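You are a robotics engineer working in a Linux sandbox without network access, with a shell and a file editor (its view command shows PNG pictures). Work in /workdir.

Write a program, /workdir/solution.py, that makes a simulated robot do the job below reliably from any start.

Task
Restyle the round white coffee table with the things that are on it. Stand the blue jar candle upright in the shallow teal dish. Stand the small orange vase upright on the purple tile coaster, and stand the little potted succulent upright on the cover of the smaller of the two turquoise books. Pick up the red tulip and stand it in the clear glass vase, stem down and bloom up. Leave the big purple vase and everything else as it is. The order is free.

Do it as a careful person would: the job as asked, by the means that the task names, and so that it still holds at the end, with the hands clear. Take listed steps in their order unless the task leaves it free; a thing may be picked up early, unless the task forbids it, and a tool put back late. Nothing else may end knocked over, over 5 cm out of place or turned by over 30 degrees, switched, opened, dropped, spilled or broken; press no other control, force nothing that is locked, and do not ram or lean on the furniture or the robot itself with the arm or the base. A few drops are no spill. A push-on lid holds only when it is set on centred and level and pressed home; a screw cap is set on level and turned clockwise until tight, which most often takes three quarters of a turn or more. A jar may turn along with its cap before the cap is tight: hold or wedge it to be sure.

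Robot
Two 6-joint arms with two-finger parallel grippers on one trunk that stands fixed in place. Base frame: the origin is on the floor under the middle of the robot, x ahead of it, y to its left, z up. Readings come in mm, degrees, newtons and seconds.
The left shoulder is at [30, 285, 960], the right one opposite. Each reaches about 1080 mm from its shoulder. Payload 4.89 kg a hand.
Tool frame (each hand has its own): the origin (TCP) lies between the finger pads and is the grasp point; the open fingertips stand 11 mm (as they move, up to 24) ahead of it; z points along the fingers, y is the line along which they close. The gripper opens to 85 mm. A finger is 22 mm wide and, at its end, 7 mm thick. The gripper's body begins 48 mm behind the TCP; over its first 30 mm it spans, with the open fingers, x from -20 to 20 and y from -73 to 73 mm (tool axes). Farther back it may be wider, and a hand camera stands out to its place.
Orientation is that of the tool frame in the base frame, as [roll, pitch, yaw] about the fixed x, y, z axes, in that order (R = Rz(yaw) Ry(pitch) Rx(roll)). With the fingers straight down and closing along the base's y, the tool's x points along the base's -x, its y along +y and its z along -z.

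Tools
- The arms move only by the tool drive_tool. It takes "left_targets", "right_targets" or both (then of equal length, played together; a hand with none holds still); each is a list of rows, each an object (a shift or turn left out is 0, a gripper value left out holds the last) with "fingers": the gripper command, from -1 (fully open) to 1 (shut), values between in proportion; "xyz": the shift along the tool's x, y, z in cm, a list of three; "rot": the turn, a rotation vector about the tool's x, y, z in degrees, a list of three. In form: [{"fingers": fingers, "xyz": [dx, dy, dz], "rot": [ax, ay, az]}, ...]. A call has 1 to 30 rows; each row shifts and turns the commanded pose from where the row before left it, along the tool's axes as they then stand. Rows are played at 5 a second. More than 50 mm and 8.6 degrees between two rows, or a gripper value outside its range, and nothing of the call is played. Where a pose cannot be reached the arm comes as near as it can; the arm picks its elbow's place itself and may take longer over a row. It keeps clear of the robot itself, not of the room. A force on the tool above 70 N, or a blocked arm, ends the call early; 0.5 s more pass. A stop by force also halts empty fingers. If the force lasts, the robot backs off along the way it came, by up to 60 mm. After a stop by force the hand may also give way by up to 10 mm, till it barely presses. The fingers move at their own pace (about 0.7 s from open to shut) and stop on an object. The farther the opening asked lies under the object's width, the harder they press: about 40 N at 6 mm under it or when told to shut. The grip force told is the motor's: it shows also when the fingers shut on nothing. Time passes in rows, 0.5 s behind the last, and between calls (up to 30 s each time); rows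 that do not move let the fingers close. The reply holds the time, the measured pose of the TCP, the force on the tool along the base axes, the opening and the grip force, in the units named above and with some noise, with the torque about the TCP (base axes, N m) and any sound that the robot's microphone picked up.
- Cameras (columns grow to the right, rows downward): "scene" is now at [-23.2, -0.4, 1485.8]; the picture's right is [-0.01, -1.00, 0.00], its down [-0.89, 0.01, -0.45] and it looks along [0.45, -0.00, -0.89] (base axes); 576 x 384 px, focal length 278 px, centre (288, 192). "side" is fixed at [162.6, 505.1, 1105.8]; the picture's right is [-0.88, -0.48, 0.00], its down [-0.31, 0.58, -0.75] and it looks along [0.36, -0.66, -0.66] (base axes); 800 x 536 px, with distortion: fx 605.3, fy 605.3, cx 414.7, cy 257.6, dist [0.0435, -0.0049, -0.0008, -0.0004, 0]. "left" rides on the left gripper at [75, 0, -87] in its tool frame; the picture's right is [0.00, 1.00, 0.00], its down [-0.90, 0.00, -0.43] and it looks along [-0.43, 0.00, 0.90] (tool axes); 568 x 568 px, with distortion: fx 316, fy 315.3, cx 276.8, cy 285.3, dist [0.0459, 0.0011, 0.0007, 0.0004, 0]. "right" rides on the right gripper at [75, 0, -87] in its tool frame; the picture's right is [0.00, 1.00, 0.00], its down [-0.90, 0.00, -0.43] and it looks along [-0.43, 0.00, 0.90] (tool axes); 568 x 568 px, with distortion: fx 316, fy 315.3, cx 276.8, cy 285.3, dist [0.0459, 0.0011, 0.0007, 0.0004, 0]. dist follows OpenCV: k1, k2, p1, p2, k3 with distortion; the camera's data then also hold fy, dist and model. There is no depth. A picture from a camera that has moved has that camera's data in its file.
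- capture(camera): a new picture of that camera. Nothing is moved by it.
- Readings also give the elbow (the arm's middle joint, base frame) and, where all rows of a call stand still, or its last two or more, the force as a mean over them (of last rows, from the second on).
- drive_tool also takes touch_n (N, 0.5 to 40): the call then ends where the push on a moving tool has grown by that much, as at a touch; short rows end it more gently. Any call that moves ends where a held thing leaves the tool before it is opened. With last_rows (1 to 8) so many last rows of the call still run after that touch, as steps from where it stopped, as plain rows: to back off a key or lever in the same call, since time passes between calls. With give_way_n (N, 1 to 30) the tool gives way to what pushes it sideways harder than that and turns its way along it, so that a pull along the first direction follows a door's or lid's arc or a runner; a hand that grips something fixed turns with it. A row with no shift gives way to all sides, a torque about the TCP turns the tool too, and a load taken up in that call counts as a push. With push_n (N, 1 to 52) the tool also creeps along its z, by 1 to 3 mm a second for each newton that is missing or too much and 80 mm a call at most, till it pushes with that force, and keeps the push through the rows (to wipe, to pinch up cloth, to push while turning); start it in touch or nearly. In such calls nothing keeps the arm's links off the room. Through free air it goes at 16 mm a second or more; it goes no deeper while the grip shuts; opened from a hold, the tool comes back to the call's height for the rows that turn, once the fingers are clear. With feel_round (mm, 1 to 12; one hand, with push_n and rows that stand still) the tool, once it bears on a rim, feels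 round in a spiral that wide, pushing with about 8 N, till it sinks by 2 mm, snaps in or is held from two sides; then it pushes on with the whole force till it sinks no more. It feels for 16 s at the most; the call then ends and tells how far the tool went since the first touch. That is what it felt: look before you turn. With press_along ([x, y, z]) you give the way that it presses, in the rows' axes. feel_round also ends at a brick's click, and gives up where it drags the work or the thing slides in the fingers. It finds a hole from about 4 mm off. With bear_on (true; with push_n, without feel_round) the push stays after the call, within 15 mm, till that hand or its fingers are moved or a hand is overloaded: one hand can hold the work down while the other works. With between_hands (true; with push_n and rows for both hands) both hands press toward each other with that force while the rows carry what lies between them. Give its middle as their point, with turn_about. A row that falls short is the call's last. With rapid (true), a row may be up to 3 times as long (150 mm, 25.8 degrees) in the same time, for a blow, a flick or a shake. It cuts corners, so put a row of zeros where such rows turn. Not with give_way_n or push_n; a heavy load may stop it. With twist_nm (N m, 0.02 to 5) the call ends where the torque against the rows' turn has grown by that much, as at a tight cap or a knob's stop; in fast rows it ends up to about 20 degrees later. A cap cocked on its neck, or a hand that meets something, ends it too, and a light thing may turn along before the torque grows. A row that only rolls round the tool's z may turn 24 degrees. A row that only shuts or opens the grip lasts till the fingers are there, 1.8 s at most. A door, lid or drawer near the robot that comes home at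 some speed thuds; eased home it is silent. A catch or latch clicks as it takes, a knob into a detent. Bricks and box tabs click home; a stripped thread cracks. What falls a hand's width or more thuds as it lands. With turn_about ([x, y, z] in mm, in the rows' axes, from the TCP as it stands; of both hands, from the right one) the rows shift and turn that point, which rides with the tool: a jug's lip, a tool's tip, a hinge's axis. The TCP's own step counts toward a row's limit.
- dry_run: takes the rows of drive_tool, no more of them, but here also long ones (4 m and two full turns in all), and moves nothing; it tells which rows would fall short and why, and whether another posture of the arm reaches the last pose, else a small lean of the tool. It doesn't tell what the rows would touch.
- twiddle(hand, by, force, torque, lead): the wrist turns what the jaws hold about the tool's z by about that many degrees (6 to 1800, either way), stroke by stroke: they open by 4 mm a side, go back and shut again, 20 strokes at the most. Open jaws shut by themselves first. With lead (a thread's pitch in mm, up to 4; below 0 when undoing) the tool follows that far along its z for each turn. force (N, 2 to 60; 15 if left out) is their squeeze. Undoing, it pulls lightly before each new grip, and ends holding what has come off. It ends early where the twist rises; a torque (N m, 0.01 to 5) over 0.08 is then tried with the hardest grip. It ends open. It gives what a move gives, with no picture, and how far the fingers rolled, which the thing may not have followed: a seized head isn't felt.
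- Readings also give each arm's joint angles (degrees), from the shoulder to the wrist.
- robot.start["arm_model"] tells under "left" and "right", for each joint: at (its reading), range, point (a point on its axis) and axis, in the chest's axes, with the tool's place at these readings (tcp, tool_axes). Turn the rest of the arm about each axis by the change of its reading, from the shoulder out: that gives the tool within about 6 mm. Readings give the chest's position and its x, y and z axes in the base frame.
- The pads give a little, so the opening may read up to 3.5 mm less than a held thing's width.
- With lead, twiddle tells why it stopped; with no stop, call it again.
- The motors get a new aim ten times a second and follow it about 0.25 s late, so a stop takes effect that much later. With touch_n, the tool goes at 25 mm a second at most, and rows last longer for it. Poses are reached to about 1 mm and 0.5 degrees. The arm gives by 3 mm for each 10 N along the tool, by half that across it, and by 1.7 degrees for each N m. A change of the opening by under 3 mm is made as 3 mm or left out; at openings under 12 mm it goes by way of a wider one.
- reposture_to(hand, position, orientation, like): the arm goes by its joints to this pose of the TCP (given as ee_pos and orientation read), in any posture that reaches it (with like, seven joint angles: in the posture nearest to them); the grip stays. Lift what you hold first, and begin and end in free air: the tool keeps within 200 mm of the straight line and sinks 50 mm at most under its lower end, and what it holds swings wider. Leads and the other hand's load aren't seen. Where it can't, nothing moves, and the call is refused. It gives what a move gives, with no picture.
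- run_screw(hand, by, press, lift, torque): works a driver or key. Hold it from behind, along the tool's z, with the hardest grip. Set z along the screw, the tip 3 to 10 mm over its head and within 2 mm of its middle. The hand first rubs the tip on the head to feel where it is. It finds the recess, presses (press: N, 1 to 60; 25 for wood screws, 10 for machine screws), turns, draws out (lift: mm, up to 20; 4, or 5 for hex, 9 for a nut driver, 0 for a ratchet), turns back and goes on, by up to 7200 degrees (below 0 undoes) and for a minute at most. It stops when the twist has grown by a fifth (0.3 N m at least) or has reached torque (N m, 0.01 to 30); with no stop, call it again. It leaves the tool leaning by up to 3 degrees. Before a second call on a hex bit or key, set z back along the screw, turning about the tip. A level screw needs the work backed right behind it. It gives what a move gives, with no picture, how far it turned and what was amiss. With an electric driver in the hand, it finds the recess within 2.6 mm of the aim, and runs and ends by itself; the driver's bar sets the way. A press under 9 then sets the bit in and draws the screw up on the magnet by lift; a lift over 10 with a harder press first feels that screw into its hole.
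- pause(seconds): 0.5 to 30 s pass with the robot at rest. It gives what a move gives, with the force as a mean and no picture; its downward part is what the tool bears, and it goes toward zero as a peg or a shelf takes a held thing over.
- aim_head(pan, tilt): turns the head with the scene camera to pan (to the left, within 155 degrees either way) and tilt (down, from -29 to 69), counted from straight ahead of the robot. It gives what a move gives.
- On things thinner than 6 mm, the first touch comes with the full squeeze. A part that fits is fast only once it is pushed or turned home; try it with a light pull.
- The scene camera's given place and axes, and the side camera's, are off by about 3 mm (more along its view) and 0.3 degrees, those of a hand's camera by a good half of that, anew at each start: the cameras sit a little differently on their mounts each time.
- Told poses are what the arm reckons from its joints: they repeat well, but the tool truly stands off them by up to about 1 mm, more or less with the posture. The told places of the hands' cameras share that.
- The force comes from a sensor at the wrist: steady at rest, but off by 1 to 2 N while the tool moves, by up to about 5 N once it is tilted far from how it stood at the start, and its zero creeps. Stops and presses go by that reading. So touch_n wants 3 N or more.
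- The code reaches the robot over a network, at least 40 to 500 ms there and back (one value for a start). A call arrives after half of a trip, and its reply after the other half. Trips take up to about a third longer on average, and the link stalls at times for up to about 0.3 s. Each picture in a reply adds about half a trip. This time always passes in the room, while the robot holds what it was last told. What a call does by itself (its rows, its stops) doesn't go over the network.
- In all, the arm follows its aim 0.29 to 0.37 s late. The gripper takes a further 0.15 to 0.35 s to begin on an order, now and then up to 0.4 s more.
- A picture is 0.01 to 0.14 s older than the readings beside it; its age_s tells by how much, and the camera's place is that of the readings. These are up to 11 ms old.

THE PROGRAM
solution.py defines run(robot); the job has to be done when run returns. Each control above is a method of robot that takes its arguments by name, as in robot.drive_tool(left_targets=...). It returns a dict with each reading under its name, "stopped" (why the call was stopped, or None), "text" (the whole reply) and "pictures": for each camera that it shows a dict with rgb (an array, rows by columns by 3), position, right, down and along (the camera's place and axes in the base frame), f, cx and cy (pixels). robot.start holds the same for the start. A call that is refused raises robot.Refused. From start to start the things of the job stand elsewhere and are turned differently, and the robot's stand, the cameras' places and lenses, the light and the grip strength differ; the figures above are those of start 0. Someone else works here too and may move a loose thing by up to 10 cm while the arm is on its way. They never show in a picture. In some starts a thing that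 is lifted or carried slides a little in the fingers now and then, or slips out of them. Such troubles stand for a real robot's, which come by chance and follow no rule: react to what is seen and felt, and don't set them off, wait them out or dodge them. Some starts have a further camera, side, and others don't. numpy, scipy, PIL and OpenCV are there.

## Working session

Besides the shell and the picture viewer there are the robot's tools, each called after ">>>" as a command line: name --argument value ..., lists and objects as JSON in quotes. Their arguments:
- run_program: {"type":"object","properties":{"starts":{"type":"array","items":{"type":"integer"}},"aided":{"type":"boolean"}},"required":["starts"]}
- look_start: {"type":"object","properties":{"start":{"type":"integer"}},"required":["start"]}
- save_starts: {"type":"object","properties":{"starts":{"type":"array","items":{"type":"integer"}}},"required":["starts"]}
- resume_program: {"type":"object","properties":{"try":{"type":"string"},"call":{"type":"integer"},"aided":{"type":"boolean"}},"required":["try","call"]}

Start 0 reads:
time: 0.0
left_ee_pos: [602.3, 160.6, 750.9]
left_orientation: [-180.0, 0.0, -180.0]
left_wrist_force: [0.0, 0.0, 0.0]
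left_wrist_torque: [0.0, 0.0, 0.0]
left_gripper_width: 85.0
left_grasp_force: 0.0
left_joint angles: [12.6, 35.8, 0.0, 107.0, 142.7, 90.0, 12.7]
left_elbow: [301.0, 359.0, 1305.1]
right_ee_pos: [495.1, -262.1, 774.1]
right_orientation: [-180.0, 0.0, -180.0]
right_wrist_force: [0.0, 0.0, 0.0]
right_wrist_torque: [0.0, 0.0, 0.0]
right_gripper_width: 85.0
right_grasp_force: 0.2
right_joint angles: [3.1, 20.8, 0.0, 129.8, 150.5, 90.0, 3.1]
right_elbow: [210.0, -405.1, 1356.9]
chest position: [-0.0, -0.1, 960.0]
chest axes: [[1.0, -0.0002, 0.0], [0.0002, 1.0, 0.0], [0.0, 0.0, 1.0]]
head pan, tilt: [-0.4, 63.3]
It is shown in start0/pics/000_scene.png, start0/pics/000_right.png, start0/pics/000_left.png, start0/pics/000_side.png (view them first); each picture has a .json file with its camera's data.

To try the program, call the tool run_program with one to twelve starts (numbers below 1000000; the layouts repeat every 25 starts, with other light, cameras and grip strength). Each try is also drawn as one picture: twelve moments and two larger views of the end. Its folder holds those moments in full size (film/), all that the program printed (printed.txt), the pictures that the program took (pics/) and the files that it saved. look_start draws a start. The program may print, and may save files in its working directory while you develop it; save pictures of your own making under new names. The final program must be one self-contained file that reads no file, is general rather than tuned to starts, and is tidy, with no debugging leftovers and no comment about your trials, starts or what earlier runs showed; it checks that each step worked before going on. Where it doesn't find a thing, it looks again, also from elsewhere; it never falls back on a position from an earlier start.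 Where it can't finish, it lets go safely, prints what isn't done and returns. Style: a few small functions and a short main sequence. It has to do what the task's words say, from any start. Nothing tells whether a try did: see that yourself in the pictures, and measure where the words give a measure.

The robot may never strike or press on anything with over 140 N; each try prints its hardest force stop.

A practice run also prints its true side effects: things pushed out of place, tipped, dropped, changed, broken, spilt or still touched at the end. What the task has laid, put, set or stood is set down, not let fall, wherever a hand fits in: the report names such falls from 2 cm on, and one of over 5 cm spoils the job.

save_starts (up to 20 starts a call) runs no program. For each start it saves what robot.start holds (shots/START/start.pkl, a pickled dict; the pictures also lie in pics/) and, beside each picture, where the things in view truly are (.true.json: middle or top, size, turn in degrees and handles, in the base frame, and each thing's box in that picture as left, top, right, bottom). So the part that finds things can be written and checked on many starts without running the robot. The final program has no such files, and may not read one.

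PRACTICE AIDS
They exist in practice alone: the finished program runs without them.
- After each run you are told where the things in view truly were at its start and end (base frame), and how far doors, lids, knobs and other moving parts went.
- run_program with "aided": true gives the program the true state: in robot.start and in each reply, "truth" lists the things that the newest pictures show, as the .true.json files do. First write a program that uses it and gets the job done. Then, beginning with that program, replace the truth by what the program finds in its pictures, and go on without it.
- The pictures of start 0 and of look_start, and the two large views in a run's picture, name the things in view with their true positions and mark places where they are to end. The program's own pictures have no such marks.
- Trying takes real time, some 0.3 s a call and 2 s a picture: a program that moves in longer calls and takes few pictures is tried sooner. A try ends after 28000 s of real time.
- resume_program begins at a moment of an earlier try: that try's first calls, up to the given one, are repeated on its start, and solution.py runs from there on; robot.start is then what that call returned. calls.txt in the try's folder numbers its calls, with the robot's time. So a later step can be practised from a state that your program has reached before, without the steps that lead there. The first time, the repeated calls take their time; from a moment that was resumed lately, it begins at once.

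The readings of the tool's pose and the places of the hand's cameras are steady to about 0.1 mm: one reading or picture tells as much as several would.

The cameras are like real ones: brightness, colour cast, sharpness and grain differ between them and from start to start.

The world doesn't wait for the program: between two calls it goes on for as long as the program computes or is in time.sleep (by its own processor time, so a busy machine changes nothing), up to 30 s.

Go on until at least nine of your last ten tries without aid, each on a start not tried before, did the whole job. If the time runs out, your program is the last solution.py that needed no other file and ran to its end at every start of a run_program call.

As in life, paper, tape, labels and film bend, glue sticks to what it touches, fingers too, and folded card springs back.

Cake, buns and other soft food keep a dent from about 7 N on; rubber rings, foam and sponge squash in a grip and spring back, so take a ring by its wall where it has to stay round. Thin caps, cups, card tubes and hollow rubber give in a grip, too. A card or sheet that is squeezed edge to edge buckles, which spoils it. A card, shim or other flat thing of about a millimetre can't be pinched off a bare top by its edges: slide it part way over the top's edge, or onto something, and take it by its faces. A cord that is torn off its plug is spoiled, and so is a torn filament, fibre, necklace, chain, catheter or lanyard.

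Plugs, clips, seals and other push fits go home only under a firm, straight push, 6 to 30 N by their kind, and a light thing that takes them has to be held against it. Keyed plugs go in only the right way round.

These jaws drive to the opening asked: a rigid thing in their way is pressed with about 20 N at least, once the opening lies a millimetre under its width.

```bash
cd /workdir; ls -laR . | head -60; nproc; free -g; python3 -c "import cv2, numpy, scipy, sys; print(cv2.__version__, numpy.__version__, scipy.__version__, sys.version)"; for f in start0/pics/*.json; do echo $f; cat $f; echo; done
```

```text
.:
total 16
drwxr-xr-x  4 agent agent 4096 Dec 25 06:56 .
drwxr-xr-x 22 root  root  4096 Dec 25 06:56 ..
drwxr-xr-x  2 agent agent 4096 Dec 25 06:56 pics
drwxr-xr-x  3 agent agent 4096 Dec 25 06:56 start0

./pics:
total 8
drwxr-xr-x 2 agent agent 4096 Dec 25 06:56 .
drwxr-xr-x 4 agent agent 4096 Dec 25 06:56 ..

./start0:
total 12
drwxr-xr-x 3 agent agent 4096 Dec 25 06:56 .
drwxr-xr-x 4 agent agent 4096 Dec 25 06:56 ..
drwxr-xr-x 2 agent agent 4096 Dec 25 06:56 pics

./start0/pics:
total 1864
drwxr-xr-x 2 agent agent   4096 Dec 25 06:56 .
drwxr-xr-x 3 agent agent   4096 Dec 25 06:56 ..
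-rw-r--r-- 1 agent agent    269 Jan  1  1970 000_left.json
-rw-r--r-- 1 agent agent 442498 Jan  1  1970 000_left.png
-rw-r--r-- 1 agent agent    271 Jan  1  1970 000_right.json
-rw-r--r-- 1 agent agent 466672 Jan  1  1970 000_right.png
-rw-r--r-- 1 agent agent    193 Jan  1  1970 000_scene.json
-rw-r--r-- 1 agent agent 341948 Jan  1  1970 000_scene.png
-rw-r--r-- 1 agent agent    275 Jan  1  1970 000_side.json
-rw-r--r-- 1 agent agent 622985 Jan  1  1970 000_side.png
2
               total        used        free      shared  buff/cache   available
Mem:               3           0           3           0           0           3
Swap:              0           0           0
4.12.0 2.3.5 1.16.1 3.13.15 (main, Aug  5 2026, 12:25:43) [GCC 15.3.0]
start0/pics/000_left.json
{"position": [526.4, 160.8, 838.0], "right": [0.0001, 1.0, 0.0001], "down": [0.9027, -0.0001, 0.4303], "along": [0.4303, 0.0001, -0.9027], "f": 316.0, "cx": 276.8, "cy": 285.3, "fy": 315.3, "dist": [0.0459, 0.0011, 0.0007, 0.0004, 0], "model": "radial", "age_s": 0.078}
start0/pics/000_right.json
{"position": [419.2, -262.8, 861.7], "right": [0.0006, 1.0, 0.0001], "down": [0.9028, -0.0005, 0.4301], "along": [0.4301, -0.0002, -0.9028], "f": 316.0, "cx": 276.8, "cy": 285.3, "fy": 315.3, "dist": [0.0459, 0.0011, 0.0007, 0.0004, 0], "model": "radial", "age_s": 0.074}
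start0/pics/000_scene.json
{"position": [-23.2, -0.4, 1485.8], "right": [-0.0065, -1.0, 0.0], "down": [-0.8934, 0.0058, -0.4492], "along": [0.4492, -0.0029, -0.8934], "f": 278.0, "cx": 288.0, "cy": 192.0, "age_s": 0.091}
start0/pics/000_side.json
{"position": [162.6, 505.1, 1105.8], "right": [-0.8788, -0.4772, 0.0], "down": [-0.3137, 0.5778, -0.7535], "along": [0.3595, -0.6621, -0.6575], "f": 605.3, "cx": 414.7, "cy": 257.6, "fy": 605.3, "dist": [0.0435, -0.0049, -0.0008, -0.0004, 0], "model": "radial", "age_s": 0.1}
```

View /workdir/start0/pics/000_scene.png

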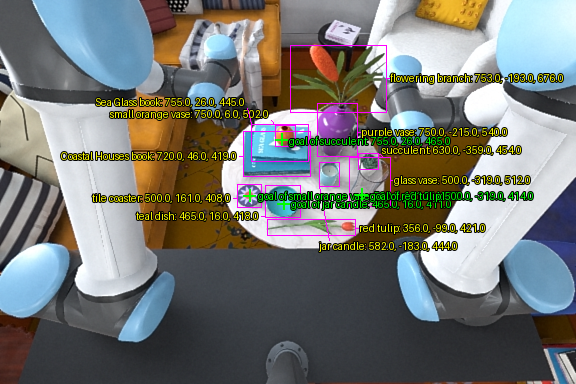

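View /workdir/start0/pics/000_right.png

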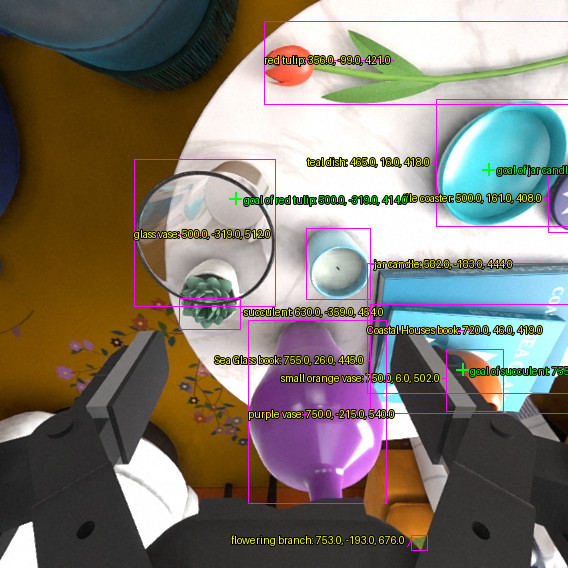

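View /workdir/start0/pics/000_left.png

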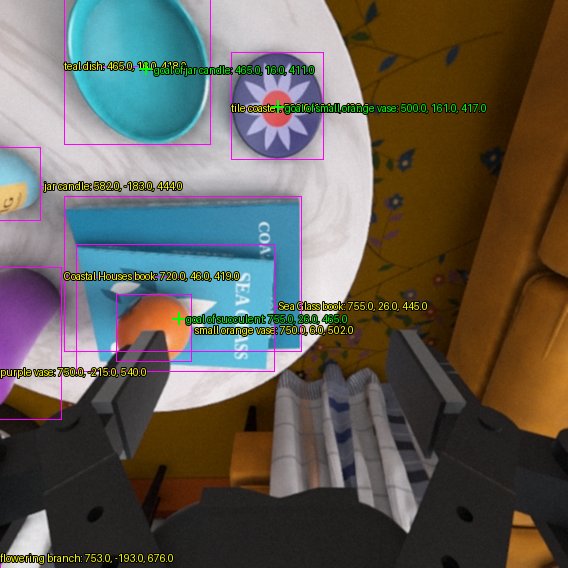

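View /workdir/start0/pics/000_side.png

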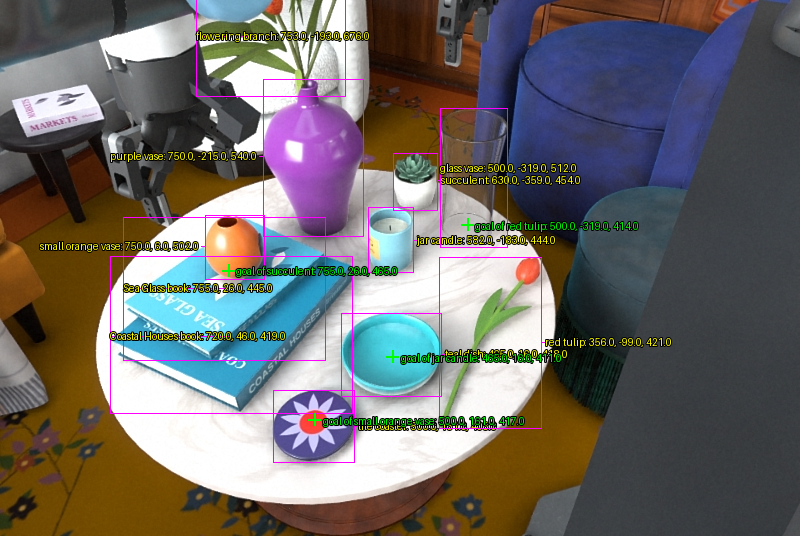

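>>> save_starts --starts '[0,1,2,3,4,5,6,7,8,9,10,11,12,13,14,15,16,17,18,19]'

```text
shots/0: start.pkl, pics/000_scene.true.json, pics/000_right.true.json, pics/000_left.true.json, pics/000_side.true.json
shots/1: start.pkl, pics/000_scene.true.json, pics/000_right.true.json, pics/000_left.true.json, pics/000_side.true.json
shots/2: start.pkl, pics/000_scene.true.json, pics/000_right.true.json, pics/000_left.true.json, pics/000_side.true.json
shots/3: start.pkl, pics/000_scene.true.json, pics/000_right.true.json, pics/000_left.true.json, pics/000_side.true.json
shots/4: start.pkl, pics/000_scene.true.json, pics/000_right.true.json, pics/000_left.true.json, pics/000_side.true.json
shots/5: start.pkl, pics/000_scene.true.json, pics/000_right.true.json, pics/000_left.true.json, pics/000_side.true.json
shots/6: start.pkl, pics/000_scene.true.json, pics/000_right.true.json, pics/000_left.true.json, pics/000_side.true.json
shots/7: start.pkl, pics/000_scene.true.json, pics/000_right.true.json, pics/000_left.true.json, pics/000_side.true.json
shots/8: start.pkl, pics/000_scene.true.json, pics/000_right.true.json, pics/000_left.true.json, pics/000_side.true.json
shots/9: start.pkl, pics/000_scene.true.json, pics/000_right.true.json, pics/000_left.true.json, pics/000_side.true.json
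shots/10: start.pkl, pics/000_scene.true.json, pics/000_right.true.json, pics/000_left.true.json, pics/000_side.true.json
shots/11: start.pkl, pics/000_scene.true.json, pics/000_right.true.json, pics/000_left.true.json, pics/000_side.true.json
shots/12: start.pkl, pics/000_scene.true.json, pics/000_right.true.json, pics/000_left.true.json, pics/000_side.true.json
shots/13: start.pkl, pics/000_scene.true.json, pics/000_right.true.json, pics/000_left.true.json, pics/000_side.true.json
shots/14: start.pkl, pics/000_scene.true.json, pics/000_right.true.json, pics/000_left.true.json, pics/000_side.true.json
shots/15: start.pkl, pics/000_scene.true.json, pics/000_right.true.json, pics/000_left.true.json, pics/000_side.true.json
shots/16: start.pkl, pics/000_scene.true.json, pics/000_right.true.json, pics/000_left.true.json, pics/000_side.true.json
shots/17: start.pkl, pics/000_scene.true.json, pics/000_right.true.json, pics/000_left.true.json, pics/000_side.true.json
shots/18: start.pkl, pics/000_scene.true.json, pics/000_right.true.json, pics/000_left.true.json, pics/000_side.true.json
shots/19: start.pkl, pics/000_scene.true.json, pics/000_right.true.json, pics/000_left.true.json, pics/000_side.true.json
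```

>>> save_starts --starts '[20,21,22,23,24,25,26,27,28,29,30,31,32,33,34,35,36,37,38,39]'

```text
shots/20: start.pkl, pics/000_scene.true.json, pics/000_right.true.json, pics/000_left.true.json, pics/000_side.true.json
shots/21: start.pkl, pics/000_scene.true.json, pics/000_right.true.json, pics/000_left.true.json, pics/000_side.true.json
shots/22: start.pkl, pics/000_scene.true.json, pics/000_right.true.json, pics/000_left.true.json, pics/000_side.true.json
shots/23: start.pkl, pics/000_scene.true.json, pics/000_right.true.json, pics/000_left.true.json, pics/000_side.true.json
shots/24: start.pkl, pics/000_scene.true.json, pics/000_right.true.json, pics/000_left.true.json, pics/000_side.true.json
shots/25: start.pkl, pics/000_scene.true.json, pics/000_right.true.json, pics/000_left.true.json, pics/000_side.true.json
shots/26: start.pkl, pics/000_scene.true.json, pics/000_right.true.json, pics/000_left.true.json, pics/000_side.true.json
shots/27: start.pkl, pics/000_scene.true.json, pics/000_right.true.json, pics/000_left.true.json, pics/000_side.true.json
shots/28: start.pkl, pics/000_scene.true.json, pics/000_right.true.json, pics/000_left.true.json, pics/000_side.true.json
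shots/29: start.pkl, pics/000_scene.true.json, pics/000_right.true.json, pics/000_left.true.json, pics/000_side.true.json
shots/30: start.pkl, pics/000_scene.true.json, pics/000_right.true.json, pics/000_left.true.json, pics/000_side.true.json
shots/31: start.pkl, pics/000_scene.true.json, pics/000_right.true.json, pics/000_left.true.json, pics/000_side.true.json
shots/32: start.pkl, pics/000_scene.true.json, pics/000_right.true.json, pics/000_left.true.json, pics/000_side.true.json
shots/33: start.pkl, pics/000_scene.true.json, pics/000_right.true.json, pics/000_left.true.json, pics/000_side.true.json
shots/34: start.pkl, pics/000_scene.true.json, pics/000_right.true.json, pics/000_left.true.json, pics/000_side.true.json
shots/35: start.pkl, pics/000_scene.true.json, pics/000_right.true.json, pics/000_left.true.json, pics/000_side.true.json
shots/36: start.pkl, pics/000_scene.true.json, pics/000_right.true.json, pics/000_left.true.json, pics/000_side.true.json
shots/37: start.pkl, pics/000_scene.true.json, pics/000_right.true.json, pics/000_left.true.json, pics/000_side.true.json
shots/38: start.pkl, pics/000_scene.true.json, pics/000_right.true.json, pics/000_left.true.json, pics/000_side.true.json
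shots/39: start.pkl, pics/000_scene.true.json, pics/000_right.true.json, pics/000_left.true.json, pics/000_side.true.json
```

```bash
cd /workdir; ls shots/0 shots/0/pics; cat shots/0/pics/000_scene.true.json; echo; python3 -c "
import pickle
s=pickle.load(open('shots/0/start.pkl','rb'))
for k,v in s.items():
    if k=='pictures':
        for c,p in v.items(): print(c,{a:(b.shape if a=='rgb' else b) for a,b in p.items()})
    else: print(k,repr(v))
"
```

```text
shots/0:
pics
start.pkl

shots/0/pics:
000_left.json
000_left.png
000_left.true.json
000_right.json
000_right.png
000_right.true.json
000_scene.json
000_scene.png
000_scene.true.json
000_side.json
000_side.png
000_side.true.json
{"time_s": 0.0, "things": [{"name": "jar candle", "centre": [582.0, -183.0, 444.0], "size": [76.0, 76.0, 85.0], "yaw": 110.0, "tilt": 0, "foot_top_z": [402.0, 487.0], "box": [319, 162, 339, 186]}, {"name": "teal dish", "centre": [465.0, 16.0, 418.0], "size": [144.0, 140.0, 31.0], "yaw": -90.0, "tilt": 0, "foot_top_z": [402.0, 433.0], "box": [265, 185, 300, 217]}, {"name": "small orange vase", "centre": [750.0, 6.0, 502.0], "size": [85.0, 85.0, 96.0], "yaw": -90.0, "tilt": 0, "foot_top_z": [454.0, 550.0], "box": [275, 125, 295, 146]}, {"name": "tile coaster", "centre": [500.0, 161.0, 408.0], "size": [107.0, 107.0, 12.0], "yaw": -90.0, "tilt": 0, "foot_top_z": [402.0, 414.0], "box": [237, 184, 261, 207]}, {"name": "succulent", "centre": [630.0, -359.0, 454.0], "size": [84.0, 84.0, 105.0], "yaw": -90.0, "tilt": 0, "foot_top_z": [402.0, 507.0], "box": [358, 153, 378, 169]}, {"name": "Sea Glass book", "centre": [755.0, 26.0, 445.0], "size": [250.0, 180.0, 18.0], "yaw": -94.0, "tilt": 0, "foot_top_z": [436.0, 454.0], "box": [251, 124, 308, 161]}, {"name": "red tulip", "centre": [356.0, -99.0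, 421.0], "size": [361.0, 69.0, 40.0], "yaw": -90.0, "tilt": 7, "foot_top_z": [397.0, 446.0], "box": [267, 219, 355, 235]}, {"name": "glass vase", "top": [500.0, -319.0, 414.0], "size": [66.0, 66.0], "yaw": -90.0}, {"name": "flowering branch", "centre": [753.0, -193.0, 676.0], "size": [358.0, 155.0, 536.0], "yaw": -90.0, "tilt": 2, "foot_top_z": [403.0, 950.0], "box": [290, 45, 386, 112]}, {"name": "glass vase", "centre": [500.0, -319.0, 512.0], "size": [110.0, 110.0, 220.0], "yaw": -90.0, "tilt": 0, "foot_top_z": [402.0, 622.0], "box": [349, 157, 390, 206]}, {"name": "purple vase", "centre": [750.0, -215.0, 540.0], "size": [170.0, 170.0, 276.0], "yaw": -90.0, "tilt": 0, "foot_top_z": [402.0, 678.0], "box": [317, 103, 357, 156]}, {"name": "Coastal Houses book", "centre": [720.0, 46.0, 419.0], "size": [295.0, 225.0, 34.0], "yaw": -88.0, "tilt": 0, "foot_top_z": [402.0, 436.0], "box": [243, 131, 310, 176]}]}
stopped None
text 'time: 0.0\nleft_ee_pos: [602.3, 160.6, 750.9]\nleft_orientation: [-180.0, 0.0, -180.0]\nleft_wrist_force: [0.0, 0.0, 0.0]\nleft_wrist_torque: [0.0, 0.0, 0.0]\nleft_gripper_width: 85.0\nleft_grasp_force: 0.0\nleft_joint angles: [12.6, 35.8, 0.0, 107.0, 142.7, 90.0, 12.7]\nleft_elbow: [301.0, 359.0, 1305.1]\nright_ee_pos: [495.1, -262.1, 774.1]\nright_orientation: [-180.0, 0.0, -180.0]\nright_wrist_force: [0.0, 0.0, 0.0]\nright_wrist_torque: [0.0, 0.0, 0.0]\nright_gripper_width: 85.0\nright_grasp_force: 0.2\nright_joint angles: [3.1, 20.8, 0.0, 129.8, 150.5, 90.0, 3.1]\nright_elbow: [210.0, -405.1, 1356.9]\nchest position: [-0.0, -0.1, 960.0]\nchest axes: [[1.0, -0.0002, 0.0], [0.0002, 1.0, 0.0], [0.0, 0.0, 1.0]]\nhead pan, tilt: [-0.4, 63.3]'
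time 0.0
left_ee_pos [602.3, 160.6, 750.9]
left_orientation [-180.0, 0.0, -180.0]
left_wrist_force [0.0, 0.0, 0.0]
left_wrist_torque [0.0, 0.0, 0.0]
left_gripper_width 85.0
left_grasp_force 0.0
left_joint angles [12.6, 35.8, 0.0, 107.0, 142.7, 90.0, 12.7]
left_elbow [301.0, 359.0, 1305.1]
right_ee_pos [495.1, -262.1, 774.1]
right_orientation [-180.0, 0.0, -180.0]
right_wrist_force [0.0, 0.0, 0.0]
right_wrist_torque [0.0, 0.0, 0.0]
right_gripper_width 85.0
right_grasp_force 0.2
right_joint angles [3.1, 20.8, 0.0, 129.8, 150.5, 90.0, 3.1]
right_elbow [210.0, -405.1, 1356.9]
chest position [-0.0, -0.1, 960.0]
chest axes [[1.0, -0.0002, 0.0], [0.0002, 1.0, 0.0], [0.0, 0.0, 1.0]]
head pan, tilt [-0.4, 63.3]
scene {'position': array([-2.3200e+01, -4.0000e-01,  1.4858e+03]), 'right': array([-0.0065, -1.    ,  0.    ]), 'down': array([-0.8934,  0.0058, -0.4492]), 'along': array([ 0.4492, -0.0029, -0.8934]), 'f': 278.0, 'cx': 288.0, 'cy': 192.0, 'age_s': 0.091, 'rgb': (384, 576, 3)}
right {'position': array([ 419.2, -262.8,  861.7]), 'right': array([6.e-04, 1.e+00, 1.e-04]), 'down': array([ 9.028e-01, -5.000e-04,  4.301e-01]), 'along': array([ 4.301e-01, -2.000e-04, -9.028e-01]), 'f': 316.0, 'cx': 276.8, 'cy': 285.3, 'fy': 315.3, 'dist': array([0.0459, 0.0011, 0.0007, 0.0004, 0.    ]), 'model': 'radial', 'age_s': 0.074, 'rgb': (568, 568, 3)}
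left {'position': array([526.4, 160.8, 838. ]), 'right': array([1.e-04, 1.e+00, 1.e-04]), 'down': array([ 9.027e-01, -1.000e-04,  4.303e-01]), 'along': array([ 4.303e-01,  1.000e-04, -9.027e-01]), 'f': 316.0, 'cx': 276.8, 'cy': 285.3, 'fy': 315.3, 'dist': array([0.0459, 0.0011, 0.0007, 0.0004, 0.    ]), 'model': 'radial', 'age_s': 0.078, 'rgb': (568, 568, 3)}
side {'position': array([ 162.6,  505.1, 1105.8]), 'right': array([-0.8788, -0.4772,  0.    ]), 'down': array([-0.3137,  0.5778, -0.7535]), 'along': array([ 0.3595, -0.6621, -0.6575]), 'f': 605.3, 'cx': 414.7, 'cy': 257.6, 'fy': 605.3, 'dist': array([ 0.0435, -0.0049, -0.0008, -0.0004,  0.    ]), 'model': 'radial', 'age_s': 0.1, 'rgb': (536, 800, 3)}
arm_model {'left': {'at': [12.64, 35.76, 0.0, 106.96, 142.71, 89.98, 12.66], 'range': [[-170.0, 170.0], [-95.0, 112.0], [0.0, 0.0], [2.0, 164.0], [-66.0, 273.0], [-170.0, 170.0], [-175.0, 175.0]], 'point': [[60.0, 420.0, 0.0], [29.8, 285.3, 0.0], [29.8, 285.3, 0.0], [300.8, 358.8, 344.9], [532.5, 306.8, 33.0], [504.7, 182.9, 33.0], [602.3, 161.0, -67.0]], 'axis': [[0.0, 0.0, -1.0], [0.2189, 0.9758, 0.0], [0.0, 0.0, 0.0], [0.2189, 0.9758, 0.0], [-0.2189, -0.9758, 0.0], [0.9758, -0.2189, -0.0002], [0.0002, 0.0003, 1.0]], 'slides': [False, False, False, False, False, False, False], 'tcp': [602.2, 161.0, -209.1], 'tool_axes': [[-1.0, -0.0003, 0.0002], [-0.0003, 1.0, -0.0003], [-0.0002, -0.0003, -1.0]]}, 'right': {'at': [3.12, 20.75, 0.0, 129.81, 150.53, 90.02, 3.13], 'range': [[-170.0, 170.0], [-95.0, 112.0], [0.0, 0.0], [2.0, 164.0], [-66.0, 273.0], [-170.0, 170.0], [-175.0, 175.0]], 'point': [[60.0, -420.0, 0.0], [52.5, -282.2, 0.0], [52.5, -282.2, 0.0], [210.0, -404.8, 397.4], [402.4, -394.3, 56.0], [395.4, -267.5, 56.0], [495.2, -262.1, -44.0]], 'axis': [[0.0, 0.0, 1.0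], [-0.0545, 0.9985, 0.0], [0.0, 0.0, 0.0], [-0.0545, 0.9985, 0.0], [0.0545, -0.9985, 0.0], [-0.9985, -0.0545, 0.0005], [-0.0005, -0.0003, -1.0]], 'slides': [False, False, False, False, False, False, False], 'tcp': [495.2, -262.1, -186.0], 'tool_axes': [[-1.0, 0.0001, 0.0005], [0.0001, 1.0, -0.0003], [-0.0005, -0.0003, -1.0]]}}
```

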